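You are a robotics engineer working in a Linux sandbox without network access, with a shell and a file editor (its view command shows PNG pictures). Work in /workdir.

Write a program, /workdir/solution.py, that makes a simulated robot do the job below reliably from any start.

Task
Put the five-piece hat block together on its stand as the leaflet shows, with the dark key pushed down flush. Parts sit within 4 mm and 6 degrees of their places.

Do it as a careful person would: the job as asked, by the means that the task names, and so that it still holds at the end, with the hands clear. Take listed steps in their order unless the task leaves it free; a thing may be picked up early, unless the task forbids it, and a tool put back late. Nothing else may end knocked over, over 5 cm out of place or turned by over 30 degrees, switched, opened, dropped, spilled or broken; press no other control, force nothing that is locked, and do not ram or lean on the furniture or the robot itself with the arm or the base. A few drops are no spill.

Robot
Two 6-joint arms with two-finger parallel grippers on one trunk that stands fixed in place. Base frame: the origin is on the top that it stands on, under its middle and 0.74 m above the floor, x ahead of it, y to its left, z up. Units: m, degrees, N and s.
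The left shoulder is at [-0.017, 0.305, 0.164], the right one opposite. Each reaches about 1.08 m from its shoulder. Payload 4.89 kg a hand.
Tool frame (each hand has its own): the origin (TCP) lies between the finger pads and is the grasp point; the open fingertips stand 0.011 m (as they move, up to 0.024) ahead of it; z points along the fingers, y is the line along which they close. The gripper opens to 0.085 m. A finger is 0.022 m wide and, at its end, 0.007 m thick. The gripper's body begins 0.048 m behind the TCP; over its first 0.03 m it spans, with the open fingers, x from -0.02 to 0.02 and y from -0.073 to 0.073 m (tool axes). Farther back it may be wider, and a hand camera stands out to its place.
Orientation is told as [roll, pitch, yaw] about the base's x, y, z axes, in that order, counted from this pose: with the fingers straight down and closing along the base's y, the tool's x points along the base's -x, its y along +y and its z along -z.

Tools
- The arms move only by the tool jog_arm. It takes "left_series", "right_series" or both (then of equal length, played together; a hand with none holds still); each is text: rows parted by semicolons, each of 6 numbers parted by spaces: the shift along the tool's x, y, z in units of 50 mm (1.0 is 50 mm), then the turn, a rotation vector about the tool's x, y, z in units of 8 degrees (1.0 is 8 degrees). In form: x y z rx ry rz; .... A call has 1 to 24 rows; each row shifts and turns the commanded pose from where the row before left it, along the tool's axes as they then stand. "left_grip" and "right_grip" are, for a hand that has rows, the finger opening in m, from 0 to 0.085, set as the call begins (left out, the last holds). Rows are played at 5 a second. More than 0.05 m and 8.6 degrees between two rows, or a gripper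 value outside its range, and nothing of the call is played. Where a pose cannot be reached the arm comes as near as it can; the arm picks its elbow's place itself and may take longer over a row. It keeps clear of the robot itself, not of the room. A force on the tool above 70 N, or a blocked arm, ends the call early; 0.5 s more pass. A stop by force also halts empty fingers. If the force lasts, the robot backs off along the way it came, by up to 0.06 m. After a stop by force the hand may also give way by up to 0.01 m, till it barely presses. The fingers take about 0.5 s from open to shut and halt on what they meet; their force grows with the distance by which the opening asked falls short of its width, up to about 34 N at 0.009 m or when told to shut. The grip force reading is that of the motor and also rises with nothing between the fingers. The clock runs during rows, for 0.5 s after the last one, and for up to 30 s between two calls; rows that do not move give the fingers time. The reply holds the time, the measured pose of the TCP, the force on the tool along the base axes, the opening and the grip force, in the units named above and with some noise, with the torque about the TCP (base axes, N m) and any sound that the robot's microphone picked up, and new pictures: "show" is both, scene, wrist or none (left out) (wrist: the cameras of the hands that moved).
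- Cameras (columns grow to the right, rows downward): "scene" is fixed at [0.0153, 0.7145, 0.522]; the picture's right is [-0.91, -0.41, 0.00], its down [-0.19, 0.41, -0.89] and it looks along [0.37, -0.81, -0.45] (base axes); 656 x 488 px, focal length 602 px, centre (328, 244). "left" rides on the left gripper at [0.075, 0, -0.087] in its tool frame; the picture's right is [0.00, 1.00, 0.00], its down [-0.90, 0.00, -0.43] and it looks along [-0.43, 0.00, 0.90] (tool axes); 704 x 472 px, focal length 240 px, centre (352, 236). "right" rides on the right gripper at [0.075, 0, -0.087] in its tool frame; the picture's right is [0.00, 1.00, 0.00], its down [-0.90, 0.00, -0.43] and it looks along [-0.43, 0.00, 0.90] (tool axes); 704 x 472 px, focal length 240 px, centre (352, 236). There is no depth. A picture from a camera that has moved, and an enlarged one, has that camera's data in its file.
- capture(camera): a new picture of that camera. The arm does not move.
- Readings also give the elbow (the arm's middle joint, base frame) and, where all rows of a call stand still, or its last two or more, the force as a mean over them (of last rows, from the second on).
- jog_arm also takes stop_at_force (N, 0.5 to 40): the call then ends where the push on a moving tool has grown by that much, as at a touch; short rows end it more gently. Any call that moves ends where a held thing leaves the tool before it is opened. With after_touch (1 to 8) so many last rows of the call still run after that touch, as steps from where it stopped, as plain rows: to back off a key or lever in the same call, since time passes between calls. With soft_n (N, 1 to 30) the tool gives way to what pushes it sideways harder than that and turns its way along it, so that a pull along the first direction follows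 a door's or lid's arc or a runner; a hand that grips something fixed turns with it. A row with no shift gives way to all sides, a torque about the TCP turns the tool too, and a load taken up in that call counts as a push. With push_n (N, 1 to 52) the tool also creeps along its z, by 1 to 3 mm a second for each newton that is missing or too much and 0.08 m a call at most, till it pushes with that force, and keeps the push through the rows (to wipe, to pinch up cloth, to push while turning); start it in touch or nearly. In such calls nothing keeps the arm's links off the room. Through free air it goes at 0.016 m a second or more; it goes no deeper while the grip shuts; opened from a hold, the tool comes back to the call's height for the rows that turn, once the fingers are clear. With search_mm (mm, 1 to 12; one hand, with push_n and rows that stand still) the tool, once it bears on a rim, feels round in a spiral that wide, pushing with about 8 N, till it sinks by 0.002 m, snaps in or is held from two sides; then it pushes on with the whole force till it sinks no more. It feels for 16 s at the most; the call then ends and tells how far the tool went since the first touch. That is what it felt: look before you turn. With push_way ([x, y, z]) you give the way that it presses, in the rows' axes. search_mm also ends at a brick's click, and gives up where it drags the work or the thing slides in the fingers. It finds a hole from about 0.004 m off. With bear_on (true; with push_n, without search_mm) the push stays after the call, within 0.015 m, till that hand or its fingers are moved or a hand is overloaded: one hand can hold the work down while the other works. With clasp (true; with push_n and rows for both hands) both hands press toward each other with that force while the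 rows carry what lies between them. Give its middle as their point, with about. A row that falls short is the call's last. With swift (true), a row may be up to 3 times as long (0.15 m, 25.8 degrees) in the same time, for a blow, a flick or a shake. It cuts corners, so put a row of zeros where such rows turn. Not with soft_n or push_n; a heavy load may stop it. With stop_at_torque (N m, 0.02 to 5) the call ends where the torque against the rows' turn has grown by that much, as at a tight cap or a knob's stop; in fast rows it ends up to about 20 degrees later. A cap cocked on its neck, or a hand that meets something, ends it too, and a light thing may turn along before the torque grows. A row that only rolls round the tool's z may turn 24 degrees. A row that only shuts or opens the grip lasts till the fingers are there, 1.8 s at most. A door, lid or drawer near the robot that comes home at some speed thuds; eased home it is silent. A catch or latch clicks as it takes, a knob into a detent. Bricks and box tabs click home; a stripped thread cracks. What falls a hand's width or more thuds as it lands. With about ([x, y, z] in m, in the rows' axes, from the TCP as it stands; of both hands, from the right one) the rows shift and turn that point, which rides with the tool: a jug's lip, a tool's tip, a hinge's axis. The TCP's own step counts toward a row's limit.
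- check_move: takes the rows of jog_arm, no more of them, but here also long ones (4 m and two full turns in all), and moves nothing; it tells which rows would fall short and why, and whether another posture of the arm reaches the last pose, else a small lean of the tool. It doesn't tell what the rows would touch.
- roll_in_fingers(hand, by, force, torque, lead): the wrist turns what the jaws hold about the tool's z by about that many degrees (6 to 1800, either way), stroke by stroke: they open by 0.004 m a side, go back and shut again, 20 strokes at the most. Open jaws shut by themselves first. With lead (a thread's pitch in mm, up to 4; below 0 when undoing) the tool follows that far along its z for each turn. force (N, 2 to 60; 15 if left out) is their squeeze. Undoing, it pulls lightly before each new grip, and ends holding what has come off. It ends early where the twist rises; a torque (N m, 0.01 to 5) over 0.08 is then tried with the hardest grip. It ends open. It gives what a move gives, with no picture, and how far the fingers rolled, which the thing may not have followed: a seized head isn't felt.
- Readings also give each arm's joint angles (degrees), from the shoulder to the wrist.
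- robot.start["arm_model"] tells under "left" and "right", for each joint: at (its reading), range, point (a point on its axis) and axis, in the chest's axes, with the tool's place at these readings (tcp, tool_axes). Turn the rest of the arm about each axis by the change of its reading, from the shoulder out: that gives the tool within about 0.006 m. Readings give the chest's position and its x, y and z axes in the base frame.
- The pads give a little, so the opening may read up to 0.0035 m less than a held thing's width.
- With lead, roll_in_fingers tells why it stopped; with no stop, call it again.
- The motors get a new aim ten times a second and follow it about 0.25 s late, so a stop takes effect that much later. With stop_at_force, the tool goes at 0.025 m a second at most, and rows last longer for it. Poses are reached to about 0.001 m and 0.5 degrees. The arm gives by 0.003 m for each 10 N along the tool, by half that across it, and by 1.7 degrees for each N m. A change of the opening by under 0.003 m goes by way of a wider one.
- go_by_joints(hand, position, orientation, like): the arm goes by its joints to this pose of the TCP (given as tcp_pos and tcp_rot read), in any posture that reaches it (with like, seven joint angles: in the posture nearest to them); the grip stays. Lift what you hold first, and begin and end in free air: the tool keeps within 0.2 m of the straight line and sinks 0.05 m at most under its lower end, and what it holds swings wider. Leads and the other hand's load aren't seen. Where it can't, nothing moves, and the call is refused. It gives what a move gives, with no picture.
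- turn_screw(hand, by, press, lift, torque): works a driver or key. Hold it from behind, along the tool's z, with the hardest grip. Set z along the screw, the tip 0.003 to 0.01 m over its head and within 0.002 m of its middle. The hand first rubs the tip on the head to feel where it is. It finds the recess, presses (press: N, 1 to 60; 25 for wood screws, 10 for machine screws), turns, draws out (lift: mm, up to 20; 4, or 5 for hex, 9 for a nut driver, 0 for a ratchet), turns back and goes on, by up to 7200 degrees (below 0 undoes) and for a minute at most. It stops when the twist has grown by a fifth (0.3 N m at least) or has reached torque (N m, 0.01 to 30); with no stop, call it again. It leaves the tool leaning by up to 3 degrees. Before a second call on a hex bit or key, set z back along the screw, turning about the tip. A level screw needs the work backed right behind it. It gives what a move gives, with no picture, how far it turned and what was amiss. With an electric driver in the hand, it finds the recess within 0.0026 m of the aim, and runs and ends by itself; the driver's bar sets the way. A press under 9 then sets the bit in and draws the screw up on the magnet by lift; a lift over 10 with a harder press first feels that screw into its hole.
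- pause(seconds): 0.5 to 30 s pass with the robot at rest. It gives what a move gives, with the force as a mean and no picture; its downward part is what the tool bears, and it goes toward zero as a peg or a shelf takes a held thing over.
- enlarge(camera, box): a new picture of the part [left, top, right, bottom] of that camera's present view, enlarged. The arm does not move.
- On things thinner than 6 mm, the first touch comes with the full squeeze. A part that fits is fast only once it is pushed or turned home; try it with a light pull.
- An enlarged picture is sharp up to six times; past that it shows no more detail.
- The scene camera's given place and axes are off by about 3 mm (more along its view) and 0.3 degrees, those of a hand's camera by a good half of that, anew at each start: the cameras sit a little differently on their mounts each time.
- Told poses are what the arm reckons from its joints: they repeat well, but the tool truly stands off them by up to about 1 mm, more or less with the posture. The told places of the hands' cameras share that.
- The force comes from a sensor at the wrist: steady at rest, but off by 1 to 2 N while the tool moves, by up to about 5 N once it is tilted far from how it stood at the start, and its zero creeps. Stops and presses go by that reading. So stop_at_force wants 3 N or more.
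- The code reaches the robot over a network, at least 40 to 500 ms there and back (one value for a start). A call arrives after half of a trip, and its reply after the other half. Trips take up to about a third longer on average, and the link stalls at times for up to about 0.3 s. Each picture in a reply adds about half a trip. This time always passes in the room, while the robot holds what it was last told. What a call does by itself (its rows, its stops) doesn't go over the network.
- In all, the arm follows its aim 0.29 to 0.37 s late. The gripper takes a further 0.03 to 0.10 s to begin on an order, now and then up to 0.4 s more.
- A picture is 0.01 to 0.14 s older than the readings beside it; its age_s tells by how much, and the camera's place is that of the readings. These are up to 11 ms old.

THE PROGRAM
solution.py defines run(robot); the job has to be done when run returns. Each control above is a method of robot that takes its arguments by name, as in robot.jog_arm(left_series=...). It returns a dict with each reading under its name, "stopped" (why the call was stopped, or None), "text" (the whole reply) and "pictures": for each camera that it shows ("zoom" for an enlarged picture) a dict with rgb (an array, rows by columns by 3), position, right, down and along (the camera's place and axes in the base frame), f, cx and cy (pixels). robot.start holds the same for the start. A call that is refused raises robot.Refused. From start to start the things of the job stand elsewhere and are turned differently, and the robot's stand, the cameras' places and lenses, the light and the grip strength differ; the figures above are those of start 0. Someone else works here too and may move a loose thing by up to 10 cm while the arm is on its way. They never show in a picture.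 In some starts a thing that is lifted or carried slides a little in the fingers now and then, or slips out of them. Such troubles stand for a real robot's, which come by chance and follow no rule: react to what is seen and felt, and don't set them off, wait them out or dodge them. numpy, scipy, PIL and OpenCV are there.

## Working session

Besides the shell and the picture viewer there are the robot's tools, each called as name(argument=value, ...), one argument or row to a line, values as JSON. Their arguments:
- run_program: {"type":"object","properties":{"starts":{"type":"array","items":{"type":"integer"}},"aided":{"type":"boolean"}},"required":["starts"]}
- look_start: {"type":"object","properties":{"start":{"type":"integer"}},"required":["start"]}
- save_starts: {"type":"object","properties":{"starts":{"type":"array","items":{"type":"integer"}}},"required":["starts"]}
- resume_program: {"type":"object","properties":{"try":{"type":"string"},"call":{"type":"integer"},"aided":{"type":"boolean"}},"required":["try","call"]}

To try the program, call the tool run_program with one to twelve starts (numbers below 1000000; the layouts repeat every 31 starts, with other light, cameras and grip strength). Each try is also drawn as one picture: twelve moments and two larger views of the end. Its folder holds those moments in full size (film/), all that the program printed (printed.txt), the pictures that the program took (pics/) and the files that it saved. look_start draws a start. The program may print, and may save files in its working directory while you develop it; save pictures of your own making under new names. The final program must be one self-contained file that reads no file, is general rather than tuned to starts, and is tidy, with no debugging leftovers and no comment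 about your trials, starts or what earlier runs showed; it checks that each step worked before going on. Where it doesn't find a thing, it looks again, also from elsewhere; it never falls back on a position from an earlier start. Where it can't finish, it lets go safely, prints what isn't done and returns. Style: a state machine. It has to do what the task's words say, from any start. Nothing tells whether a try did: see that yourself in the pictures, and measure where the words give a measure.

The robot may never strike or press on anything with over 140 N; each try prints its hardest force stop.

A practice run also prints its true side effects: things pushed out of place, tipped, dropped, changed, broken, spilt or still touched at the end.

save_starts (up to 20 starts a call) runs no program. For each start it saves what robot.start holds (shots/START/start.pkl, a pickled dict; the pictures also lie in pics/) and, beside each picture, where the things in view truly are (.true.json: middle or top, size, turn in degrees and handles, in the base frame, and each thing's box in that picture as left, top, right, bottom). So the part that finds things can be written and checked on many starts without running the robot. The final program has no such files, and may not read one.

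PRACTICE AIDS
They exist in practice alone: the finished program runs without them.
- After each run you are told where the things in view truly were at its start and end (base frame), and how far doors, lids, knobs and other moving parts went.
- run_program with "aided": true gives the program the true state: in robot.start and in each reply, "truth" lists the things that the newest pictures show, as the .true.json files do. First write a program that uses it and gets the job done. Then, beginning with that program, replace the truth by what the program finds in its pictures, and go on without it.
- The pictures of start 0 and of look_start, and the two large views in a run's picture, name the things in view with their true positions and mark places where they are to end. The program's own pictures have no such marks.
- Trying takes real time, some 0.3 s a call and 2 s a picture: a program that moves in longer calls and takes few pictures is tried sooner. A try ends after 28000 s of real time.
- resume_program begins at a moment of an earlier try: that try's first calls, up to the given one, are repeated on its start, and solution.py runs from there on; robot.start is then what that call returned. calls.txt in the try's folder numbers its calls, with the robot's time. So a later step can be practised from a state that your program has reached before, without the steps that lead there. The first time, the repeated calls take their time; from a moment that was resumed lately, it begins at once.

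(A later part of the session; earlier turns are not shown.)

```bash
cd /workdir && cat src/h_job.py; cat dev/log.py; cat build.py; cat ed.py; cat lg.sh
```

```text
# ---------------------------------------------------------------------------------------------
# The job
# ---------------------------------------------------------------------------------------------

CLOSE_REACHES = (4, 3, 2, 1.5, 1, 0.7, 0.5)
CONFIRMED = 0.3         # the share of a thing's edges that a picture must show where they should be
SURE = 0.42
MOST_SETBACKS, MOST_TRANSFERS = 20, 40


class Job:
    """The state machine. Each state is a method that returns the next state, or None at the end."""

    def __init__(self, robot):
        self.robot, self.cell = robot, Cell(robot)
        self.parts = [Part(shape) for shape in (PEG, COLLAR, SHORT, SHORT, LONG, LONG, KEY)]
        peg, collar, *pieces, key = self.parts
        self.leaflet, self.stand = Part(LEAFLET), Part(STAND)
        self.cell.things = [self.leaflet, self.stand, *pieces[2:], Part(PIECE_BOARD), Part(COLLAR_BOARD), collar, *pieces[:2], key, peg]
        self.transfer = None
        self.reviewed = False       # whether the table was looked over since a hand last touched anything
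        self.setbacks = self.transfers = 0

    def run(self):
        state = self.find
        while state:
            try:
                state = state()
            except (Setback, self.robot.Refused) as why:
                print(f"Setback: {why}")
                self.setbacks += 1
                state = None if state == self.finish else self.recover if self.setbacks < MOST_SETBACKS else self.finish
        left = [part.shape.name for part in self.parts if part.seat is None]
        print(f"Not done, still to be put in place: {', '.join(left)}." if left else "The hat block is together.")

    # -- Looking ------------------------------------------------------------------------------

    @property
    def known(self):
        return self.cell.besides(None)

    @property
    def seated(self):
        return [part for part in self.parts if part.seat is not None]

    @property
    def due(self):
        """The loose parts of the leaflet's next step."""
        loose = [part for part in self.parts if part.seat is None]
        return [part for part in loose if part.shape is loose[0].shape]

    def look(self, arms, spots, distance, earlier, keep_base=False, around=None):
        """A new view of the spots by whichever arm gets the best one, as a list of one or none."""
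        offers = [(*self.cell.viewpoint(arm, spots, distance, earlier, keep_base), arm) for arm in arms]
        route, _, arm = max(offers, key=lambda offer: offer[1])
        if route is None:
            return []
        arm.travel(route)
        arm.rest(1)
        return [self.cell.picture(arm, around)]

    def look_closely(self, arm, part, count):
        views, corners = [], apply(part.pose, part.shape.skin)
        around = np.vstack([corners + 0.012 * way for way in (*np.eye(3), *-np.eye(3))])
        for _ in range(count):
            views += self.look([arm], corners[::len(corners) // 12 + 1], 0.14 + 1.2 * part.shape.radius, views, around=around)
        return views

    def measure(self, freedom, views, **options):
        """Fit things to the views. What is on the stand goes along with it, unless it is fitted by itself."""
        riders = [part for part in self.seated if part not in freedom] if self.stand in freedom else []
        quality = fit(freedom, views, self.known, riders=riders, **options)
        for part in self.seated:
            part.seat = inverse(self.stand.pose) @ part.pose
        return quality

    def lose(self, thing):
        print(f"The {thing.shape.name} is not where it was.")
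        thing.lose()
        for part in self.seated if thing is self.stand else ():
            part.pose = None

    def unseen(self, views):
        """The things that should show in the views and do not."""
        missing = []
        for thing in self.known:
            trial = Part(thing.shape, thing.pose)
            share, length = fit({trial: (KNOWN,)}, views, self.cell.besides(thing), CLOSE_REACHES)[trial]
            if length > 4 * thing.shape.radius and share < CONFIRMED and not (thing.shape is PEG and thing.seat is not None):
                missing.append(thing)
        return missing

    def looks_changed(self, arm):
        """Whether a glance from where the arm is calls for a review of the table."""
        return not self.reviewed and bool(self.unseen([self.cell.picture(arm)]))

    def rise(self, arm, height):
        """Lift the hand straight up till all of it is above the height."""
        lift = height - lowest_of(carried_balls(arm.pose, hand_balls(arm.width)))
        if lift > 0.005:
            arm.line(shift(z=lift) @ arm.pose, step=0.035)

    def review(self):
        """Look over the things again from above, and give up the places of those that have gone."""
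        views, spots = [], np.array([thing.centre for thing in self.known if thing in (self.stand, *self.parts)])
        self.cell.ceiling = 0.14
        for arm in self.cell.arms:
            self.rise(arm, self.cell.ceiling + 0.05)
        for _ in range(4 if len(spots) else 0):
            views += self.look(self.cell.arms, spots, 0.3, views, keep_base=True)
        for thing in self.unseen(views):
            if thing.pose is not None:
                self.lose(thing)
        self.reviewed = True
        return self.find

    def find(self):
        """Look from more and more sides until every thing that has no known place is found."""
        cell, views = self.cell, []
        table = np.mgrid[0:0.66:0.05, -0.5:0.51:0.05, 0.04:0.05].reshape(3, -1).T
        table = table[np.hypot(table[:, 0] - SHOULDER[0], np.abs(table[:, 1]) + SHOULDER[1]) > 0.12]
        for attempt in range(5):
            missing = [thing for thing in cell.things if thing.pose is None and thing.seat is None]
            if not missing or (attempt > 1 and all(thing.shape in BOARDS for thing in missing)):
                break
            cell.ceiling = 0.28 if self.leaflet.pose is None else 0.14
            for arm in cell.arms:
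                self.rise(arm, cell.ceiling + 0.05)
            spots = table
            if attempt < 2 and all(thing.last_seen is not None for thing in missing):
                spots = table[cdist(table[:, :2], [thing.last_seen.centre[:2] for thing in missing]).min(1) < 0.2 + 0.1 * attempt]
            keep_base = attempt < 3 and any(thing.shape.height > 0.1 for thing in missing)
            for _ in range(4 if views or spots is not table else 9):
                views += self.look(cell.arms, spots, 0.42 if spots is table and not attempt else 0.33, views, keep_base)
            for thing in missing:
                region = spots.min(0) - 0.05, spots.max(0) + 0.05
                pose, merit = Search(views, self.known).best(thing.shape, *region, self.guesses(thing))
                if thing in self.parts and 0.1 < merit < SURE:
                    pose, merit = self.follow_hint(Part(thing.shape, pose), keep_base)
                thing.pose = pose if merit > CONFIRMED + 0.03 else None
                if thing is self.stand and thing.pose is not None and self.seated:
                    thing.pose = min((thing.pose @ twin for twin in STAND.twins), key=lambda pose: gap(pose, thing.last_seen.pose)[1])
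                    for part in self.seated:
                        part.pose = thing.pose @ part.seat
                    self.measure({thing: (FLAT,)}, views)
        missing = [thing.shape.name for thing in (self.leaflet, self.stand, *self.parts) if thing.pose is None]
        if missing:
            raise Setback(f"not found: {', '.join(missing)}")
        cell.ceiling = 0.0
        for part in self.due:
            if self.in_place(part, leeway=2.5):     # it may have fallen into its seat
                return self.take_as_seated(part)
        return self.choose

    def guesses(self, thing):
        """Poses worth a close look for a thing that went missing: where it just was, and its seats."""
        if thing.last_seen is None:
            return []
        seats = self.seats_for(thing)[:2] if thing in self.parts and self.stand.pose is not None else []
        return [thing.last_seen.pose, *(goal for goal, _ in seats)]

    def follow_hint(self, hint, keep_base):
        """Search again, in enlarged pictures, where a part may be."""
        views, reach = [], hint.shape.radius + 0.03
        for _ in range(3):
            views += self.look(self.cell.arms, hint.centre[None], 0.25, views, keep_base, hint.centre + reach * sphere_directions(20))
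        if not views:
            return None, 0
        return Search(views, self.known).best(hint.shape, hint.centre - reach, hint.centre + reach, [hint.pose])

    # -- One part after the other -------------------------------------------------------------

    def seats_for(self, part):
        """The free seats for the part, as (pose, pose on the stand)."""
        if part.shape is PEG:
            seats = [shift(z=HOLE_FLOOR) @ turn("z", heading) for heading in range(0, 360, 30)]
        elif part.shape in (COLLAR, KEY):
            seats = [shift(z=RIM if part.shape is COLLAR else PLATEAU)]
        else:
            taken = [other.seat for other in self.seated if other.shape is part.shape and other is not part]
            seats = [shift(z=PLATEAU) @ side for side in (np.eye(4), HALF_TURN) if all(gap(side, seat)[1] > 90 for seat in taken)]
        return [(self.stand.pose @ seat, seat) for seat in seats]

    def misfit(self, part):
        """How far the part is from the nearest of its seats, in mm and degrees."""
        poses = [part.pose @ twin for twin in part.shape.twins]
        distance, angle = min((gap(pose, goal, part.shape.centre) for pose in poses for goal, _ in self.seats_for(part)),
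                              key=lambda both: both[0] + both[1] * MM)
        return distance / MM, min(map(tilt_of, poses)) if part.shape is PEG else angle

    def in_place(self, part, leeway=1.0):
        distance, angle = self.misfit(part)
        return distance < 3 * leeway and angle < 4.5 * leeway

    def take_as_seated(self, part):
        part.seat = inverse(self.stand.pose) @ part.pose
        return self.check

    def arms_for(self, part):
        return self.cell.arms if part.centre[1] > 0.03 else self.cell.arms[::-1]

    def plan(self, planner, part, *details):
        """A move by the nearer arm, else by the other one, while the idle arm waits in a berth."""
        cell = self.cell
        for posture, arm in itertools.product((OWN_SIDE, TURNED_BACK), self.arms_for(part)):
            idle = cell.other(arm)
            berth = cell.berth(idle, posture)
            with arm.supposed_at(cell.berth(arm)), idle.supposed_at(berth):
                move = planner(cell, arm, part, *details)
            if move:
                move.berth = berth
                return move
        return None

    def advance(self, part, depth=2):
        """The part's next move: to its seat, else to a spot from which it gets there in fewer steps."""
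        def leads_on(steps):
            def useful(option):
                with supposing({part: option.goal}):
                    return self.advance(part, steps) is not None
            return useful

        if lies_flat(part):
            return self.plan(plan_tipping, part)
        move = self.plan(plan_transfer, part, self.seats_for(part))
        if move is None and depth > 0:
            move = self.plan(plan_transfer, part, free_spots(self.cell, part, np.eye(4)), leads_on(0))
        if move is None and depth > 1 and tilt_of(part.pose) > 45:
            spots = free_spots(self.cell, part, levelled(part.pose[:3, :3]))
            move = self.plan(plan_transfer, part, spots, leads_on(part.shape is not PEG))
        return move

    def dislodge(self, part):
        """A shove for a part that cannot be taken where it is, or None."""
        return self.plan(plan_shove, part)

    def make_room(self, part, next_move):
        """A move that takes away something that keeps the part from its next move, or None."""
        later = [other for other in self.parts[self.parts.index(part):] if other.shape is not part.shape]
        others = [other for other in self.parts if other is not part and (other.seat is None or other in later)]
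        in_the_way = sorted(others, key=lambda other: -np.linalg.norm(other.centre - part.centre))

        def gets_on(poses):
            with supposing(dict.fromkeys(in_the_way) | poses):
                return next_move(part) is not None

        if not gets_on({}):
            return None
        for other in list(in_the_way):
            if gets_on({other: other.pose}):
                in_the_way.remove(other)
        for other in in_the_way[::-1]:
            if lies_flat(other):
                return self.plan(plan_tipping, other)
            for attitude in (np.eye(4), levelled(other.pose[:3, :3]))[:1 + (tilt_of(other.pose) > 45)]:
                spots = free_spots(self.cell, other, attitude)
                move = self.plan(plan_transfer, other, spots, lambda option: gets_on({option.part: option.goal}))
                if move:
                    return move
        return None

    def choose(self):
        """Plan the next transfer for the leaflet's next part, and look closely at what is to be taken."""
        due = self.due
        if not due or self.transfers >= MOST_TRANSFERS:
            return self.finish
        ways = (lambda part: self.advance(part, 0), self.advance, lambda part: self.make_room(part, self.advance),
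                self.dislodge, lambda part: self.make_room(part, self.dislodge))
        self.transfer = next(filter(None, (way(part) for way in ways for part in due)), None)
        if self.transfer is None:
            print(f"There is no way to take the {due[0].shape.name}.")
            return self.finish
        return self.prepare

    def prepare(self):
        """Measure the part from close by, and plan its move again."""
        cell, move = self.cell, self.transfer
        arm, part = move.arm, move.part
        self.transfers += 1
        cell.park(cell.other(arm), move.berth)
        if not self.inspect(arm, part):
            self.lose(part)
            return self.find
        if self.looks_changed(arm):
            return self.review
        if not isinstance(move, Transfer):
            self.transfer = lies_flat(part) and plan_tipping(cell, arm, part) or plan_shove(cell, arm, part)
        elif move.seat is None:
            self.transfer = plan_transfer(cell, arm, part, [(move.goal, None)])
        elif self.in_place(part):
            return self.take_as_seated(part)
        else:
            self.transfer = plan_transfer(cell, arm, part, self.seats_for(part))
        return self.approach if self.transfer else self.choose

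    def inspect(self, arm, part):
        """Measure a loose part from close by. False if it is no longer in its place."""
        views = self.look_closely(arm, part, 2 if tilt_of(part.pose) < 20 else 3)
< truncated lines 301-350 >
...hift(z=-0.02), step=0.002)
        arm.line(arm.pose @ shift(z=-0.07))
        if stopped:
            raise Setback("the long piece would not roll")
        part.pose = tipping.rolled(90)
        part.lose()
        return self.find

    def take(self):
        """Grip the part and lift it."""
        transfer = self.transfer
        arm, part = transfer.arm, transfer.part
        pick = transfer.pick
        stopped = arm.line(pick, step=0.006, stop_at_force=6)
        if stopped and gap(arm.pose, pick)[0] > 0.005:
            raise Setback(f"the fingers met something on the way to the {part.shape.name}")
        arm.settle(arm.pose @ shift(z=-0.002) if stopped else pick)
        arm.rest(1, grip=transfer.thickness + 0.004)
        arm.rest(3, grip=0)
        if not -0.005 < arm.width - transfer.thickness < 0.004:
            raise Setback(f"the fingers did not get the {part.shape.name}")
        part.pose, part.seat = part.pose @ transfer.twin, None
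        transfer.origin = part.pose
        arm.load, arm.grasp = part, inverse(arm.pose) @ pick @ transfer.grasp
        if arm.line(pose_of(transfer.lifted[:3, 3], arm.pose[:3, :3]), step=0.012):
            raise Setback(f"the {part.shape.name} did not come up")
        return self.carry

    def holds(self):
        return self.transfer.arm.width > self.transfer.thickness - 0.007

    def must_hold(self):
        if not self.holds():
            raise Setback(f"the {self.transfer.part.shape.name} slipped out")

    def carry(self):
        """Bring the part above its goal, or above another one if it now sits wrongly for that."""
        cell, transfer = self.cell, self.transfer
        arm, part = transfer.arm, transfer.part
        self.must_hold()
        goals = [(transfer.goal, transfer.seat), *(self.seats_for(part) if transfer.seat is not None else ())]
        for transfer.goal, transfer.seat in goals + free_spots(cell, part, levelled(part.pose[:3, :3])):
            if can_put(cell, transfer, arm.grasp):
                cell.go(arm, transfer.entry(arm.grasp)[0])
                return self.put
        raise Setback(f"there is no place for the {part.shape.name}")

    def aim(self):
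        """See, in one picture, how the part sits in the fingers and where its goal is."""
        transfer = self.transfer
        arm, part = transfer.arm, transfer.part
        arm.rest(1)
        self.must_hold()
        around = apply(part.pose, part.shape.corners)
        if transfer.seat is not None:
            around = np.vstack([around, apply(self.stand.pose, STAND.corners)])
        view = self.cell.picture(arm, around)
        part.pose = slid_pose(part, arm.pose, view, self.known)
        freedom = {part: (IN_FINGERS, hanging(arm.pose))} | ({} if transfer.seat is None else {self.stand: (STILL,)})
        quality = self.measure(freedom, [view], reaches=(6, 5, *CLOSE_REACHES, 0.5))
        arm.grasp = inverse(arm.pose) @ part.pose
        for thing, (share, length) in quality.items():
            if share < CONFIRMED and length > thing.shape.radius:
                raise Setback(f"the {thing.shape.name} is not seen where it should be")
        if transfer.seat is not None:
            transfer.goal = self.stand.pose @ transfer.seat

    def put(self):
        """Aim the part and lower it by touch, till it is felt to be in its place."""
        transfer = self.transfer
        arm, part = transfer.arm, transfer.part
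        for _ in range(3):
            self.aim()
            if not can_put(self.cell, transfer, arm.grasp):
                return self.carry
            if arm.line(transfer.entry(arm.grasp)[1], step=0.006, stop_at_force=6):
                raise Setback(f"the {part.shape.name} met something above its place")
            self.aim()
            if self.lower():
                self.must_hold()
                return self.release
            arm.line(shift(z=transfer.entry(arm.grasp)[1][2, 3] - arm.pose[2, 3]) @ arm.pose, step=0.008)
        raise Setback(f"the {part.shape.name} would not go in")

    def lower(self):
        """Take the part the last of the way. True if it went down far enough."""
        transfer = self.transfer
        arm, part = transfer.arm, transfer.part

        def height():
            return part.pose[2, 3] - transfer.goal[2, 3]

        for pose in transfer.entry(arm.grasp)[1:]:
            if arm.line(pose, step=0.004, stop_at_force=8):
                return False
            arm.settle(pose)
        end = -0.008 if transfer.seat is None else LET_GO_ABOVE.get(part.shape, -0.008)
        arm.line(shift(z=end - height()) @ arm.pose, step=0.002, stop_at_force=6, soft_n=4)
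        if transfer.seat is None:
            return True
        if part.shape is PEG and height() > 0.005:
            arm.rest(5, push_n=12, search_mm=5, push_way=(-arm.pose[2, :3]).tolist())
        return height() < DEEP_ENOUGH.get(part.shape, 0.004)

    def let_go(self, arm):
        """Open the fingers a little and draw the hand back."""
        arm.rest(3, grip=arm.width + 0.012)
        arm.load = arm.grasp = None
        away = self.cell.backed_off(arm, arm.pose, -arm.pose[:3, 2], (0.07, 0.1, 0.14))
        arm.line(arm.pose @ shift(z=-0.07) if away is None else away, step=0.015)

    def release(self):
        transfer = self.transfer
        arm, part = transfer.arm, transfer.part
        self.let_go(arm)
        if transfer.seat is not None and part.shape is KEY:
            return self.press
        part.pose = shift(z=transfer.goal[2, 3] - part.pose[2, 3]) @ part.pose
        if transfer.seat is None:
            return self.review if transfer.given_up else self.choose
        return self.take_as_seated(part)

    def press(self):
        """Push the key down with the shut fingers, and feel whether it is flush."""
        arm, key, goal = self.transfer.arm, self.transfer.part, self.transfer.goal
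        arm.rest(3, grip=0)
        flush = goal[2, 3] + KEY.height + fingertip(0)
        down = pose_of((*goal[:2, 3], flush)) @ turn("z", heading_of(arm.pose) + 180) @ FINGERS_DOWN
        above = shift(z=key.pose[2, 3] - goal[2, 3] + 0.012) @ down
        arm.line(above)
        arm.line(shift(z=-0.004) @ down, step=0.004, stop_at_force=8)
        for force in (25, 45):
            arm.rest(10, push_n=force)
            proud = arm.pose[2, 3] - flush
            if proud < 0.0015:
                break
        arm.line(shift(z=0.015) @ above)
        key.pose = shift(z=max(proud, 0)) @ goal
        return self.take_as_seated(key)

    def check(self):
        """Measure what is on the stand. A part that is out of place counts as loose again."""
        arm = self.transfer.arm if self.transfer else self.cell.arms[0]
        arm.rest(3, grip=WIDE_OPEN)
        views = self.look_closely(arm, self.stand, 2)
        freedom = {self.stand: (FLAT,)} | {part: (SEATED,) for part in self.seated}
        quality = self.measure(freedom, views, reaches=(*CLOSE_REACHES, 0.5))
        gone = [thing for thing, (share, length) in quality.items() if share < CONFIRMED and length > 3 * thing.shape.radius]
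        for part in self.seated if self.stand not in gone else ():
            if part in gone:
                self.lose(part)
            elif not self.in_place(part):
                print(f"The {part.shape.name} is not quite in its place.")
                part.seat = None
        if self.stand in gone:
            self.lose(self.stand)
        if gone:
            raise Setback("the hat block does not look as it should")
        return self.review if self.looks_changed(arm) else self.choose

    def recover(self):
        """Back off. A part that is still held goes to a free spot; then the table is looked over."""
        transfer = self.transfer
        if transfer is None:
            return self.review
        arm, part = transfer.arm, transfer.part
        arm.rest(2)
        if arm.load and self.holds():
            lifted = self.cell.backed_off(arm, arm.pose, UP, (0.02, 0.045, 0.08, 0.13), slack=0.02)
            arm.line(shift(z=0.1) @ arm.pose if lifted is None else lifted, step=0.012)
            transfer.goal, transfer.seat, transfer.given_up = transfer.origin, None, True
            return self.carry
        if arm.load:
            arm.load = arm.grasp = None
            self.lose(part)
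            self.let_go(arm)
        elif not self.cell.is_free(arm, arm.joints):
            self.let_go(arm)
        arm.rest(3, grip=WIDE_OPEN)
        return self.review

    def finish(self):
        """Put down what is still held and take the hands away."""
        for arm in self.cell.arms:
            if arm.load:
                arm.line(shift(z=-arm.load.lowest - 0.005) @ arm.pose, step=0.004, stop_at_force=6)
                self.let_go(arm)
            self.cell.park(arm)
        return None


def run(robot):
    Job(robot).run()
# ---- dev logging
import pickle,time,functools,warnings
warnings.filterwarnings('ignore',message='Gimbal')
LOG=[]; FITS=[]; T0=time.time()
def _wrap(owner,name,after,before=None):
    f=getattr(owner,name) if not isinstance(owner,dict) else owner[name]
    @functools.wraps(f)
    def g(*a,**k):
        b=before(*a,**k) if before else None
        r=f(*a,**k); after(r,b,*a,**k); return r
    owner.__setitem__(name,g) if isinstance(owner,dict) else setattr(owner,name,g)
def _v(r,b,self,picture,balls): self.index=len(LOG); LOG.append((dict(picture),balls))
_wrap(View,'__init__',_v)
def P(T):
    e=Rotation.from_matrix(T[:3,:3]).as_euler('xyz',degrees=True)
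    return '(%.1f %.1f %.1f|%.1f %.1f %.1f)'%(*(T[:3,3]*1000),*e)
OUT=open('log.txt','w')
def say(*a): print(*a,file=OUT,flush=True)
QUIET=[0]
def _fb(freedom,views,others=(),*a,**k): return [p.pose for p in freedom],[(o.shape.name,o.pose) for o in others if o not in freedom]
def _f(r,b,freedom,views,others=(),*a,**k):
    if QUIET[0]==2: CONF.extend('%s%.2f/%.1f'%(p.shape.name[:3],r[p][0],r[p][1]/p.shape.radius) for p in r if r[p][1]>2*p.shape.radius)
    if QUIET[0]: return
    FITS.append(dict(views=[v.index for v in views],parts=[(p.shape.name,s,p.pose,freedom[p]) for p,s in zip(freedom,b[0])],others=b[1],k={n:v for n,v in k.items() if n!='riders'}))
    say('  fit#%d'%(len(FITS)-1),[v.index for v in views])
    for p,s in zip(freedom,b[0]):
        d=twist_between(s,p.pose,p.shape.centre)
        say('     %-6s q%.2f/%.2f'%(p.shape.name[:6],*r[p]),P(p.pose),'c',(p.centre*1000).round(1),'d',(d[:3]*1000).round(1),np.degrees(d[3:]).round(1))
_wrap(globals(),'fit',_f,_fb)
def _sb(*a,**k): QUIET[0]=1; return time.process_time()
def _s(r,b,self,shape,*a):
    QUIET[0]=0; say('  search',shape.name,len(self.views),None if r[0] is None else '%s %s m%.2f'%(P(r[0]),(apply(r[0],shape.centre)*1000).round(),r[1]),'%.1fs'%(time.process_time()-b))
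_wrap(Search,'best',_s,_sb)
def _sl(r,b,part,tool,view,others):
    QUIET[0]=0; d=twist_between(inverse(tool)@part.pose,inverse(tool)@r,apply(inverse(part.pose),tool[:3,3]))
    if np.abs(d[:3]).max()>0.002 or np.abs(d[3:]).max()>0.03: say('  SLID',(d[:3]*1000).round(1),np.degrees(d[3:]).round(1),'%.1fs'%(time.process_time()-b))
_wrap(globals(),'slid_pose',_sl,_sb)
_fit=fit
def _cb(self,views): QUIET[0]=2; CONF.clear(); FITS.append(dict(views=[v.index for v in views],parts=[],others=[(o.shape.name,o.pose) for o in self.known],k={}))
def _c(r,b,*a): QUIET[0]=0; say('  confirm#%d'%(len(FITS)-1),[t.shape.name for t in r],' '.join(CONF))
CONF=[]
_wrap(Job,'unseen',_c,_cb)
_print=print
def print(*a,**k):
    _print(*a,**k)
    if not k: say('!!',*a)
def _p(r,b,self,poses,grip=None,**o):
    if r or o or grip is not None: say('    play',self.hand,len(poses),o,'' if grip is None else 'grip %.3f'%grip,'->',r,'tcp',(self.pose[:3,3]*1000).round(1),'miss',((self.pose[:3,3]-poses[-1][:3,3])*1000).round(1),'F',self.force,'w',self.width)
_wrap(Arm,'play',_p)
def _pl(r,b,cell,arm,part,goals,*a): say('  plan',arm.hand,part.shape.name,len(goals),None if r is None else ('seat' if r.seat is not None else 'spot',P(r.pick),P(r.goal),'cost %.1f'%r.cost,r.opening),'%.1fs'%(time.process_time()-b))
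_wrap(globals(),'plan_transfer',_pl,lambda *a:time.process_time())
for _n in [n for n in 'review find prepare choose approach take carry put release press check recover finish tip_up shove'.split() if hasattr(Job,n)]:
    _wrap(Job,_n,lambda *a,**k:None,lambda self,_n=_n:say('== %s  real %.0fs cpu %.0fs'%(_n,time.time()-T0,time.process_time())))
CALLS=[]
class Spy:
    def __init__(s,robot): s._r=robot; s.start=robot.start; s.Refused=robot.Refused; CALLS.append(('start',{},s._slim(robot.start)))
    def _slim(s,r):
        r=dict(r); r.pop('text',None)
        r['pictures']={c:dict(p,rgb=cv2.imencode('.png',p['rgb'])[1]) for c,p in r.get('pictures',{}).items()}
        return r
    def __getattr__(s,name):
        def call(**k):
            try: r=getattr(s._r,name)(**k)
            except s.Refused as e: CALLS.append((name,k,str(e))); raise
            CALLS.append((name,k,s._slim(r)))
            if isinstance(r,dict) and r.get('sound'): say('    sound at call',len(CALLS)-1,r['sound'])
            return r
        return call
def _pp(r,b,self,poses,grip=None,**o):
    if r and 'as much as was asked' not in r: say('    call',len(CALLS)-1,'joints',self.joints)
_wrap(Arm,'play',_pp)
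def _mark(self,n):
    t=self.transfer
    say('   at call',len(CALLS)-1)
    if n=='tip_up': say('TIP',t.arm.hand,t.side,t.lag,t.part.pose.round(5).tolist())
for _n in 'tip_up take put press recover choose'.split():
    _wrap(Job,_n,lambda *a,**k:None,lambda self,_n=_n:_mark(self,_n))
_run=run
def run(robot):
    try: _run(Spy(robot))
    except Exception:
        import traceback; say(traceback.format_exc()); _print('CRASH',traceback.format_exc()[-150:])
    finally:
        for p,b in LOG: p['rgb']=cv2.imencode('.png',p['rgb'])[1]
        pickle.dump((LOG,FITS),open('views.pkl','wb')); pickle.dump(CALLS,open('calls.pkl','wb'))
import sys,glob
# build.py [dev files...] -> solution.py ; lib.py always holds the plain concatenation
src=''.join(open(f).read() for f in sorted(glob.glob('/workdir/src/*.py')))
open('/workdir/lib.py','w').write(src)
if sys.argv[1:]!=['lib']:
    open('/workdir/solution.py','w').write(src+''.join('\n\n'+open(f).read() for f in sys.argv[1:]))
def sub(f,a,b):
    f=f if '/' in f else '/workdir/src/'+f
    s=open(f).read(); assert s.count(a)==1,(f,s.count(a),a); open(f,'w').write(s.replace(a,b))
def between(f,a,b,new):
    """replace from the start of a up to the start of b (b None: the end)"""
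    f=f if '/' in f else '/workdir/src/'+f
    s=open(f).read(); assert s.count(a)==1,(f,s.count(a),a); i=s.index(a); j=len(s) if b is None else s.index(b,i+1)
    open(f,'w').write(s[:i]+new+s[j:])
#!/bin/bash
sed -e 's/stopped in row \([0-9]*\) ([a-z]* hand): the force on the tool changed by as much as was asked; the commanded pose now lies on the row.s line, as far along as the tool got/TOUCH@\1/' -e "s/'stop_at_force'/saf/" -e 's/ c \[[^]]*\]//' -e 's/  */ /g' runs/$1/log.txt
```

```bash
cd /workdir && sed -n 275,313p src/f_cell.py; sed -n 1,90p src/g_plan.py
```

```text
        right = unit(np.cross(forward, np.stack([np.cos(roll), np.sin(roll), 0 * roll], 1)))
        cameras = np.tile(np.eye(4), (count, 1, 1))
        eyes = spots[self.random.integers(len(spots), size=count)] - forward * distance * self.random.uniform(0.9, 1.4, (count, 1))
        cameras[:, :3] = np.stack([right, np.cross(forward, right), forward, eyes], 2)
        joints = arm.model.joints(cameras @ turn("x", -16) @ inverse(CAMERA))
        joints = joints[arm.model.allows(joints)]
        if keep_base:
            joints = joints[(np.abs(joints[:, 0] - arm.joints[0]) < 8) & (np.abs(joints[:, 1]) < 42)]
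            joints[:, 0] = arm.joints[0]
        tools = arm.model.tool(joints)
        joints = joints[tools[:, 2, 2] < -0.55]
        cameras = arm.model.tool(joints) @ CAMERA

        offsets = spots - cameras[:, None, :3, 3]
        local, rays = offsets @ cameras[:, :3, :3], unit(offsets)
        depth = local[..., 2]
        merit = ((np.abs(local[..., 0]) < 1.2 * depth) & (local[..., 1] > -0.85 * depth) & (local[..., 1] < 0.08 * depth)) * 1.0
        merit *= np.minimum(1, distance / np.linalg.norm(offsets, axis=2)) ** 2 * (-rays[..., 2] / 0.8).clip(0, 1)
        for view in earlier:
            apart = np.degrees(np.arccos(dot(rays, unit(spots - view.eye)).clip(-1, 1)))
            worth = view.shows(spots) * np.minimum(1, distance / np.linalg.norm(spots - view.eye, axis=1)) ** 2
            merit *= 1 - worth * (1 - 0.65 * np.minimum(1, apart / 45))
        effort = 1 + np.abs(joints - arm.joints) @ (2, 1, 1, 1, 1, 0.7) / 900
        ranked = []
        for k in np.argsort(-merit.sum(1) / effort)[:250]:
            if len(ranked) < 25 and self.is_free(arm, joints[k], slack=0.03):
                eye = cameras[k, :3, 3]
                balls = np.vstack([MAST, self.other(arm).balls(), *(part[0] for part in arm.model.body(joints[k])[:2])])
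                along = (rays[k] @ (balls[:, :3] - eye).T).clip(0, np.linalg.norm(offsets[k], axis=1)[:, None])
                hidden = (np.linalg.norm(eye + along[..., None] * rays[k][:, None] - balls[:, :3], axis=2) < balls[:, 3]).any(1)
                for thing in self.besides(None):
                    if thing.distance(spots) > 0:
                        hidden |= thing.hides(spots, eye)
                ranked.append((-merit[k, ~hidden].sum() / effort[k], k))
        for worth, k in sorted(ranked):
            route = self.route(arm, joints[k]) if worth < 0 else None
            if route:
                return route, -worth
        return None, 0


# ---------------------------------------------------------------------------------------------
# Choosing how to take a part and put it down
# ---------------------------------------------------------------------------------------------

def pinch(point, heading, thickness, cost, roll=0):
    """A place where the fingers may pinch a part: the frame between their tips, and its thickness there (given in mm)."""
    return pose_of(np.array(point) * MM) @ turn("zy", heading, roll) @ FINGERS_DOWN, thickness * MM, cost


BOTH_WAYS = (0, 180)
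PINCHES = {
    PEG: [*(pinch((0, 0, z), heading, 16, cost) for z, cost in ((35, 0), (41, 1)) for heading in range(0, 360, 30)),
          *(pinch((0, 0, z), heading, 16, 0) for z in (30, 24, 18) for heading in range(0, 360, 90)),
          *(pinch((0, y, 24), 90 + way, 48, 9, roll) for y in (0, -5, 5) for way in BOTH_WAYS for roll in (90, -90))],
    COLLAR: [pinch((101 * cos, 87 * sin, z), np.degrees(np.arctan2(101 * sin, 87 * cos)) + 90 + way, 12, cost + abs(cos) / 2)
             for cos, sin, _ in oval(1, 1, 0, 12) for way in BOTH_WAYS for z, cost in ((15, 0), (19, 3))],
    SHORT: [pinch(point, heading + way, thickness, cost) for way in BOTH_WAYS for point, heading, thickness, cost in (
        ((58, 0, 80), 0, 43, 0), ((59, 0, 62), 0, 43, 0.5), ((61.5, 0, 78), 90, 59, 3.5), ((62.5, 0, 56), 90, 61, 3))],
    LONG: [pinch((x, 50, z), way, 56, cost + abs(x) / 4)
           for way in BOTH_WAYS for x in (0, -16, 16) for z, cost in ((71, 0), (78, 1))],
    KEY: [pinch((0, 0, z), heading + way, thickness, cost + extra)
          for way in BOTH_WAYS for z, cost in ((84, 0), (58, 0.5)) for heading, thickness, extra in ((90, 63, 0), (0, 54, 3))],
}
LEANS = {PEG: (*range(-70, 71, 10), -90, 90), COLLAR: (0,), LONG: range(-40, 41, 10),
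         SHORT: range(-110, 111, 10), KEY: range(-110, 111, 10)}
LIFTS = [UP] + [unit(turn("z", heading)[:3, 0] + slope * UP) for slope in (1.2, 0.4) for heading in range(0, 360, 45)]

# The way into a seat, as offsets (mm) in the seat's frame: it begins in free air, the part is
# aimed at the second point, and it is lowered by touch from the last.
ENTRIES = {
    PEG: [(0, 0, 59), (0, 0, 32), (0, 0, 27)],
    COLLAR: [(0, 0, 50), (0, 0, 16), (0, 0, 9)],
    SHORT: [(-5, 0, 50), (-5, 0, 26), (-4, 0, 3), (0.3, 0, 3)],
    LONG: [(0, 25, 50), (0, 8, 26), (0, 0.4, 21)],
    KEY: [(0, 0, 140), (0, 0, 118), (0, 0, 113)],
}
SET_DOWN = (50, 16, 10)
TABLE_SIDE = 0.5                        # nothing is put farther out than this
LET_GO_ABOVE = {KEY: 0.04}              # the fingers cannot follow it all the way
DEEP_ENOUGH = {PEG: 0.012, KEY: 0.08}   # from this height above its seat it cannot go astray


@dataclass(eq=False)
class Transfer:
    """How one arm takes a part to a seat on the stand, or with no seat to a free spot."""
    arm: Arm
    part: Part
    twin: np.ndarray
    grasp: np.ndarray           # the part's pose in the tool frame
    thickness: float
    goal: np.ndarray
    seat: np.ndarray
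    cost: float
    opening: float = None
    hover: np.ndarray = None
    lifted: np.ndarray = None
    origin: np.ndarray = None
    berth: np.ndarray = None    # where the other arm waits
    given_up: bool = False

    @property
    def pick(self):
        return self.part.pose @ self.twin @ inverse(self.grasp)

    def entry(self, grasp):
        """The tool's poses on the way in."""
        if self.seat is None:
            return [shift(z=height * MM) @ self.goal @ inverse(grasp) for height in SET_DOWN]
        return [self.goal @ pose_of(np.array(offset) * MM) @ inverse(grasp) for offset in ENTRIES[self.part.shape]]


def steepness(tools):
    """How far the fingers are from pointing straight down."""
    return np.degrees(np.arccos(-tools[..., 2, 2].clip(-1, 1)))


def transfers(arm, part, goals):
    """All ways to take the part to one of the goals (pose, seat), the easiest first."""
    shape, options = part.shape, []
    if shape is PEG:    # it is round: roll its frame so that the y axis is level
        part.pose = part.pose @ turn("z", np.degrees(np.arctan2(part.pose[2, 1], part.pose[2, 0])))
    depths = (8, 3, 0) if shape is PEG and 20 < tilt_of(part.pose) < 160 else (8,)      # of the fingertips beyond the pinch
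    for twin, (frame, thickness, cost), lean, beyond in itertools.product(shape.twins, PINCHES[shape], LEANS[shape], depths):
        grasp = inverse(frame @ turn("y", lean) @ shift(z=beyond * MM - fingertip(thickness)))
        pick = part.pose @ twin @ inverse(grasp)
        if steepness(pick) > 76 or abs(pick[2, 1]) > (0.35 if shape is PEG else 0.8):
            continue
        fit_for_seat = frame[2, 3] > 0.032 if shape is PEG else abs(lean) <= 30 and frame[2, 3] > shape.height - 0.045
```

```bash
cd /workdir && sed -n 296,356p src/h_job.py; cat t2.py
```

```text
        return self.approach if self.transfer else self.choose

    def inspect(self, arm, part):
        """Measure a loose part from close by. False if it is no longer in its place."""
        views = self.look_closely(arm, part, 2 if tilt_of(part.pose) < 20 else 3)
        if not views:
            return True
        by_stand = self.stand.distance(apply(part.pose, part.shape.skin)) < 0.01
        share, _ = self.measure({part: (FREE,)} | ({self.stand: (STILL,)} if by_stand else {}), views)[part]
        upright = min((part.pose @ twin for twin in part.shape.twins), key=tilt_of)
        ground = ground_under(self.cell, apply(upright, part.shape.corners))
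        if ground is not None and tilt_of(upright) < 3 and abs(upright[2, 3] - ground) < 0.0045:
            part.pose = shift(*upright[:2, 3], ground) @ turn("z", heading_of(upright))
            self.measure({part: (FLAT,)}, views)
        return share > CONFIRMED + 0.03

    def approach(self):
        """Go to the part and see that it is still there."""
        cell, move = self.cell, self.transfer
        arm, part = move.arm, move.part
        arm.rest(3, grip=move.opening)
        cell.go(arm, move.hover)
        arm.rest(1)
        before = Part(part.shape, part.pose)
        view = cell.picture(arm, apply(part.pose, part.shape.corners))
        share, _ = self.measure({part: (KNOWN,)}, [view], reaches=CLOSE_REACHES)[part]
        if share < CONFIRMED or not part.like(before, 0.006, 8):
            self.lose(part)
            return self.find
        self.reviewed = False
        return {Transfer: self.take, Tipping: self.tip_up, Shove: self.shove}[type(move)]

    def shove(self):
        """Slide the part along with the fingers, and look for it anew."""
        shove = self.transfer
        arm, part = shove.arm, shove.part
        if arm.line(shove.tool(-0.012), step=0.006, stop_at_force=6):
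            raise Setback(f"the fingers met something on the way to the {part.shape.name}")
        arm.line(shove.tool(shove.distance), step=0.004, stop_at_force=12)
        travel = max(0, (arm.pose - shove.touch)[:3, 3] @ shove.way)
        arm.play(shove.rise(max(travel - 0.02, -0.012)))
        part.pose = pose_of(shove.way * travel) @ part.pose
        part.lose()
        return self.review

    def tip_up(self):
        """Roll a long piece onto its foot, and look for it anew."""
        tipping = self.transfer
        arm, part = tipping.arm, tipping.part
        stopped = arm.line(tipping.tool(0, -0.008), step=0.006, stop_at_force=6)
        if stopped or not arm.line(tipping.tool(0, 0.006), step=0.002, stop_at_force=4):
            raise Setback("the fingers did not find the long piece's side")
        touch = (arm.pose - tipping.tool(0))[:3, 3] @ part.pose[:3, 1] * -tipping.sense
        stopped = arm.play([tipping.tool(angle, touch) for angle in (0, 0, 0, *np.linspace(0, 75, 21))], push_n=26)
        arm.line(arm.pose @ shift(z=-0.02), step=0.002)
        arm.line(arm.pose @ shift(z=-0.07))
        if stopped:
            raise Setback("the long piece would not roll")
        part.pose = tipping.rolled(90)
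        part.lose()
        return self.find
# runs the whole state machine offline: true poses, kinematic robot, seeing stubbed out
import sys,time,os
os.environ['OMP_NUM_THREADS']='1'; os.environ['OPENBLAS_NUM_THREADS']='1'
from ds import *
import fake,lib
FIX=json.load(open('/workdir/fix.json'))
def scene(s):
    T=truth_parts(s)
    for name,c,e in FIX.get(str(s),[]):
        m=[p for p in T if p.shape.name==name]; p=min(m,key=lambda p:np.linalg.norm(p.centre*1000-c)) if m else None
        if p is None or np.linalg.norm(p.centre*1000-c)>30: p=Part(SHAPES[name]); T.append(p)
        else: c=p.centre*1000
        R=turn('xyz',*e); p.pose=pose_of(np.array(c)/1000-apply(R,p.shape.centre))@R
    for p in T:
        if p.shape in (SHORT,LONG,KEY,PEG) and p.lowest<0: p.pose=shift(z=-p.lowest)@p.pose
    return T
class V:
    def __init__(s,arm): s.eye=(arm.pose@CAMERA)[:3,3]
    def shows(s,p): return np.ones(len(p),bool)
def stub(m):
    m.fit=lambda freedom,*a,**k:{p:(0.8,1.0) for p in freedom}
    m.Cell.picture=lambda self,arm,around=None:V(arm)
    m.slid_pose=lambda part,*a:part.pose
stub(lib)
def trial(s,T=None):
    robot=fake.Fake(s); job=Job(robot); cell=job.cell; T=T or scene(s); robot.job=job; out=[]
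    for th in cell.things:
        m=[p for p in T if p.shape is th.shape]
        if m: th.pose=m[0].pose; T.remove(m[0])
    if job.leaflet.pose is None: job.leaflet.pose=shift(0.6,0.06)
    job.parts=[p for p in job.parts if p.pose is not None]; cell.things=[p for p in cell.things if p.pose is not None]
    for arm in cell.arms: job.rise(arm,0.33)
    take=job.take
    def t():
        tr=job.transfer; out.append('%s:%s%s%.0f'%(tr.part.shape.name[:3],tr.arm.hand[0],'' if tr.seat is not None else '*' if tilt_of(tr.goal)<5 else '~',tr.cost)); return take()
    tip=job.tip_up
    def tp():
        tr=job.transfer; out.append('tip:%s'%tr.arm.hand[0]); tr.arm.play([tr.tool(0,-.03),*map(tr.tool,range(0,76,5))]); tr.arm.line(tr.arm.pose@shift(z=-.09)); tr.part.pose=tr.rolled(tilt_of(tr.part.pose)); return job.choose
    job.tip_up=tp
    def sh():
        tr=job.transfer; out.append('shove'); tr.part.pose=pose_of(tr.way*tr.distance)@tr.part.pose; return job.choose
    job.shove=sh
    job.take=t; lib.print=lambda *a:out.append('['+' '.join(map(str,a))[:60]+']') if 'together' not in a[0] else None
    t0=time.time(); job.run(); print(s,' '.join(out),'%.0fs %d calls'%(time.time()-t0,robot.calls),flush=True); return job
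if __name__=='__main__':
    for s in map(int,sys.argv[1:]) if sys.argv[1:] else range(31): trial(s)
```

```bash
cd /workdir && cat dev/probe.py; ls runs | tail -30; ls dev; cat fake.py
```

```text
def run(robot):
    robot.start["pictures"]={h:{"f":240} for h in HANDS}
    job=Job(robot); arm=job.cell.arms[1]
    part=Part(LONG,np.array([[0.99998, 0.00019, -0.00564, 0.27952], [-0.00564, 0.00402, -0.99998, -0.33973], [-0.00016, 0.99999, 0.00402, -0.02252], [0.0, 0.0, 0.0, 1.0]]))
    def tell(*a):
        r=robot.capture(camera='scene')
        tr=[(x['centre'],x['yaw'],x['tilt']) for x in r.get('truth',[]) if 'long' in str(x) and x['centre'][1]<-0.1]
        print(*a,'F',arm.force,'tcp',(arm.pose[:3,3]*1000).round(1),'w',arm.width,tr)
    t=Tipping(arm,part,1,5)
    over=shift(y=-0.025)
    arm.line(over@t.tool(0, -0.008), step=0.006, stop_at_force=6)
    arm.line(over@t.tool(0, 0.006), step=0.002, stop_at_force=4)
    tell('touch')
    s=arm.play([arm.pose]*5+straight(arm.pose,shift(y=-0.05)@arm.pose,15),push_n=15)
    tell('drag',s)
    arm.line(shift(z=0.02)@arm.pose)
    tell('up')
    r=robot.capture(camera='scene')
    c=[x['centre'] for x in r['truth'] if 'long' in str(x) and x['centre'][1]<-0.1][0]
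    part.pose=pose_of((np.array(c)-part.centre)*(1,1,0))@part.pose
    arm.line(t.tool(0, -0.008), step=0.006, stop_at_force=6)
    arm.line(t.tool(0, 0.006), step=0.002, stop_at_force=4)
    touch = (arm.pose - t.tool(0))[:3, 3] @ part.pose[:3, 1] * -t.sense
    tell('touch',touch)
    path=[t.tool(a,touch) for a in (0,0,0,0,*np.linspace(2,75,20))]
    s=arm.play(path,push_n=18)
    tell('roll',s,((arm.pose-path[-1])[:3,3]*1000).round(1))
    arm.line(arm.pose @ shift(z=-0.02), step=0.002)
    tell('back')
    arm.line(arm.pose @ shift(z=-0.07))
    tell('away')
017_start6
018_start0
018_start4
018_start6
019_start6
020_start6
021_start32
021_start36
021_start37
021_start41
021_start42
021_start44
021_start47
021_start48
021_start49
021_start52
021_start55
021_start59
022_start64
022_start65
022_start69
022_start70
022_start71
022_start74
022_start76
022_start77
022_start81
022_start82
022_start84
022_start89
kin0.py
log.py
probe.py
selfc.py
stop.py
survey.py
tip.py
x0.py
"""kinematic stand-in for the robot, for checking plans offline"""
import pickle,json,numpy as np,lib
from lib import *
class Refused(Exception): pass
class Fake:
    Refused=Refused
    def __init__(s,n):
        s.start=pickle.load(open(f'/workdir/shots/{n}/start.pkl','rb')); s.r=dict(s.start); s.calls=0
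        s.T={h:pose_of(s.r[h+'_tcp_pos'])@turn('xyz',*s.r[h+'_tcp_rot'])@FINGERS_DOWN for h in HANDS}
    def jog_arm(s,**k):
        s.calls+=1
        s.r['stopped']=None
        for h in HANDS:
            if h+'_series' in k:
                rows=[np.array(r.split(),float) for r in k[h+'_series'].split(';')]; assert 1<=len(rows)<=24
                for r in rows:
                    assert np.linalg.norm(r[:3])<=1 and np.linalg.norm(r[3:])*8<=8.6,r
                    s.T[h]=s.T[h]@pose_of(r[:3]*.05,Rotation.from_rotvec(r[3:]*8,degrees=True).as_matrix())
                tr=s.job.transfer
                if 'soft_n' in k and tr.arm.load:
                    deep=tr.goal[2,3]-(s.T[h]@tr.arm.grasp)[2,3]
                    if deep>0: s.T[h]=shift(z=deep)@s.T[h]; s.r['stopped']='touch'
                s.r[h+'_tcp_pos']=s.T[h][:3,3]; s.r[h+'_tcp_rot']=Rotation.from_matrix((s.T[h]@inverse(FINGERS_DOWN))[:3,:3]).as_euler('xyz',degrees=True)
                s.r[h+'_joint angles']=np.insert(Kinematics(h).joints(s.T[h])[0],2,0)
                if h+'_grip' in k:
                    w=k[h+'_grip']; tr=s.job.transfer
                    s.r[h+'_width']=tr.thickness if w==0 and isinstance(tr,Transfer) and tr.part.seat is None else w
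        return dict(s.r)
    def capture(s,camera):
        p=dict(s.start['pictures'][camera]); C=s.T[camera]@CAMERA
        p['right'],p['down'],p['along'],p['position']=C[:3].T
        return {'pictures':{camera:p}}
    def enlarge(s,camera,box):
        return {'pictures':{'zoom':s.capture(camera)['pictures'][camera]}}
```

```bash
cd /workdir && ./lg.sh 022_start89 2>/dev/null | grep -n -E "!!|call|plan|==" | tail -70 | cut -c1-260; head -30 runs/022*89*/calls.txt | cut -c1-200
```

```text
814: at call 1112
815:== recover real 2393s cpu 162s
817:== review real 2395s cpu 162s
819:== find real 2439s cpu 166s
820: at call 1134
821:== choose real 2439s cpu 166s
822: plan right key 1 None 0.0s
823: plan left key 1 None 0.0s
824: plan right key 1 None 0.0s
825: plan left key 1 ('seat', '(242.7 -224.4 48.2|180.0 -60.0 5.3)', '(317.4 59.2 30.1|0.0 0.0 8.0)', 'cost 10.9', 0.08) 0.1s
826:== prepare real 2439s cpu 167s
829: plan left key 1 ('seat', '(244.1 -224.1 48.2|179.7 -60.0 5.7)', '(317.4 59.2 30.1|0.0 0.0 8.0)', 'cost 11.1', 0.08) 0.3s
830:== approach real 2463s cpu 168s
834: at call 1156
835:== take real 2476s cpu 168s
837: call 1157 joints [ 82.5 40.1 94.4 138.3 149.8 -94.3]
838:!! Setback: the fingers met something on the way to the key
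839: at call 1157
840:== recover real 2478s cpu 168s
842:== review real 2479s cpu 168s
844:== find real 2511s cpu 172s
845: at call 1178
846:== choose real 2511s cpu 172s
847: plan right key 1 None 0.0s
848: plan left key 1 None 0.0s
849: plan right key 1 None 0.0s
850: plan left key 1 ('seat', '(242.9 -224.6 48.5|179.7 -60.0 5.5)', '(317.4 59.2 30.1|0.0 0.0 8.0)', 'cost 10.9', 0.08) 0.1s
851:== prepare real 2511s cpu 172s
854: plan left key 1 ('seat', '(243.4 -222.9 47.5|179.7 -60.0 5.7)', '(317.4 59.2 30.1|0.0 0.0 8.0)', 'cost 10.9', 0.08) 0.1s
855:== approach real 2530s cpu 173s
859: at call 1199
860:== take real 2541s cpu 173s
862: call 1200 joints [ 83.1 39.2 94.1 136. 150.3 -92.9]
863:!! Setback: the fingers met something on the way to the key
864: at call 1200
865:== recover real 2541s cpu 173s
867:== review real 2543s cpu 173s
869:== find real 2584s cpu 177s
870: at call 1221
871:== choose real 2584s cpu 177s
872: plan right key 1 None 0.0s
873: plan left key 1 None 0.0s
874: plan right key 1 None 0.0s
875: plan left key 1 ('seat', '(242.6 -224.1 47.9|179.9 -60.0 5.3)', '(317.4 59.2 30.1|0.0 0.0 8.0)', 'cost 10.9', 0.08) 0.1s
876:== prepare real 2584s cpu 177s
879: plan left key 1 ('seat', '(243.6 -224.3 47.7|179.2 -60.1 6.2)', '(317.4 59.2 30.1|0.0 0.0 8.0)', 'cost 11.2', 0.08) 0.6s
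880:== approach real 2611s cpu 179s
884: at call 1242
885:== take real 2623s cpu 179s
887: call 1243 joints [ 83.1 39.4 93.9 135.8 150.1 -92.7]
888:!! Setback: the fingers met something on the way to the key
889: at call 1243
890:== recover real 2624s cpu 179s
892:== review real 2626s cpu 179s
894:== find real 2655s cpu 183s
895: at call 1262
896:== choose real 2655s cpu 183s
897: plan right key 1 None 0.0s
898: plan left key 1 None 0.0s
899: plan right key 1 None 0.0s
900: plan left key 1 ('seat', '(242.8 -224.7 48.2|179.6 -60.0 5.6)', '(317.4 59.2 30.1|0.0 0.0 8.0)', 'cost 10.9', 0.08) 0.1s
901:== prepare real 2655s cpu 183s
904: plan left key 1 ('seat', '(244.7 -223.9 47.8|179.6 -60.0 5.8)', '(317.4 59.2 30.1|0.0 0.0 8.0)', 'cost 10.8', 0.08) 0.1s
905:== approach real 2678s cpu 184s
909: at call 1283
910:== take real 2686s cpu 184s
912: call 1284 joints [ 82.7 40. 94.2 137.4 150.1 -93.5]
913:!! Setback: the fingers met something on the way to the key
914:== finish real 2688s cpu 184s
915:!! Not done, still to be put in place: key.
1 1.1 s jog_arm
2 3.6 s jog_arm
3 4.5 s jog_arm
4 4.7 s capture
5 6.9 s jog_arm
6 7.8 s jog_arm
7 8.0 s capture
8 13.9 s jog_arm
9 15.7 s jog_arm
10 16.6 s jog_arm
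11 16.8 s capture
12 20.2 s jog_arm
13 21.1 s jog_arm
14 21.3 s capture
15 27.3 s jog_arm
16 28.4 s jog_arm
17 29.4 s jog_arm
18 29.6 s capture
19 33.8 s jog_arm
20 34.8 s jog_arm
21 34.9 s capture
22 40.9 s jog_arm
23 42.1 s jog_arm
24 43.0 s jog_arm
25 43.2 s capture
26 47.6 s jog_arm
27 48.6 s jog_arm
28 48.7 s capture
29 54.8 s jog_arm
30 57.5 s jog_arm
```

```bash
cd /workdir && cat dev/selfc.py; ./lg.sh 022_start89 | sed -n 832,840p | cut -c1-500
```

```text
import pickle,re
def run(robot):
    robot.start["pictures"]={h:{"f":240} for h in HANDS}
    cell=Cell(robot); rng=np.random.default_rng(1); out=[]
    def outof(arm,J):
        o,s,e,w,l,x,z=arm.model.links(J); return dot(w+WRIST_LINK*l-SHOULDER,o)
    for arm in cell.arms[::-1]:
        n=0
        while n<450:
            mid=np.array([rng.uniform(-20,50),rng.uniform(-10,20),90,95,90,0])
            goal=rng.uniform((-70,-75,40,20,40,-165),(115,70,158,220,140,165))
            T=arm.model.tool(goal)[0]
            if T[2,3]<0.03 or T[2,3]>0.6 or T[2,2]>-0.25 or T[0,3]<-0.1: continue
            mid[5]=goal[5]; mid[0]=np.clip(goal[0],-30,55)
            J=np.vstack([np.linspace(arm.joints,mid,5)[1:],np.linspace(mid,goal,21)[1:]])
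            if outof(arm,J).min()<0.08: continue
            root,upper,outer=(b[0] for b in arm.model.body(goal,True)); hand=carried_balls(T,hand_balls(arm.width))[0]
            g=min(ball_gap(np.vstack([hand,outer[-8:]]),np.vstack([root,upper])),ball_gap(hand,outer[:9]),ball_gap(np.vstack([upper,outer,hand]),np.vstack([MAST,cell.other(arm).balls(True)])))
            if g>0.02: continue
            n+=1
            try: r=robot.check_move(**{arm.hand+'_series':arm.rows_to(list(arm.model.tool(J)))})
            except robot.Refused as e: r={'text':'REFUSED '+str(e)}
            out.append((arm.hand,J,r['text']))
    pickle.dump((out,[(a.joints,a.width) for a in cell.arms]),open('selfc.pkl','wb')); print(len(out))
 fit#108 [203]
 key q0.74/0.56 (337.2 -215.9 42.3|77.5 89.9 -97.3) d [-1.2 -0.6 0.3] [ 0. -0. -0.1]
 at call 1156
== take real 2476s cpu 168s
 play left 12 {saf: 6} -> the arm fell short tcp [ 220.4 -226.2 99.5] miss [-22.5 -1.6 51. ] F [-0.9 1.6 0.8] w 0.08
 call 1157 joints [ 82.5 40.1 94.4 138.3 149.8 -94.3]
!! Setback: the fingers met something on the way to the key
 at call 1157
== recover real 2478s cpu 168s
```

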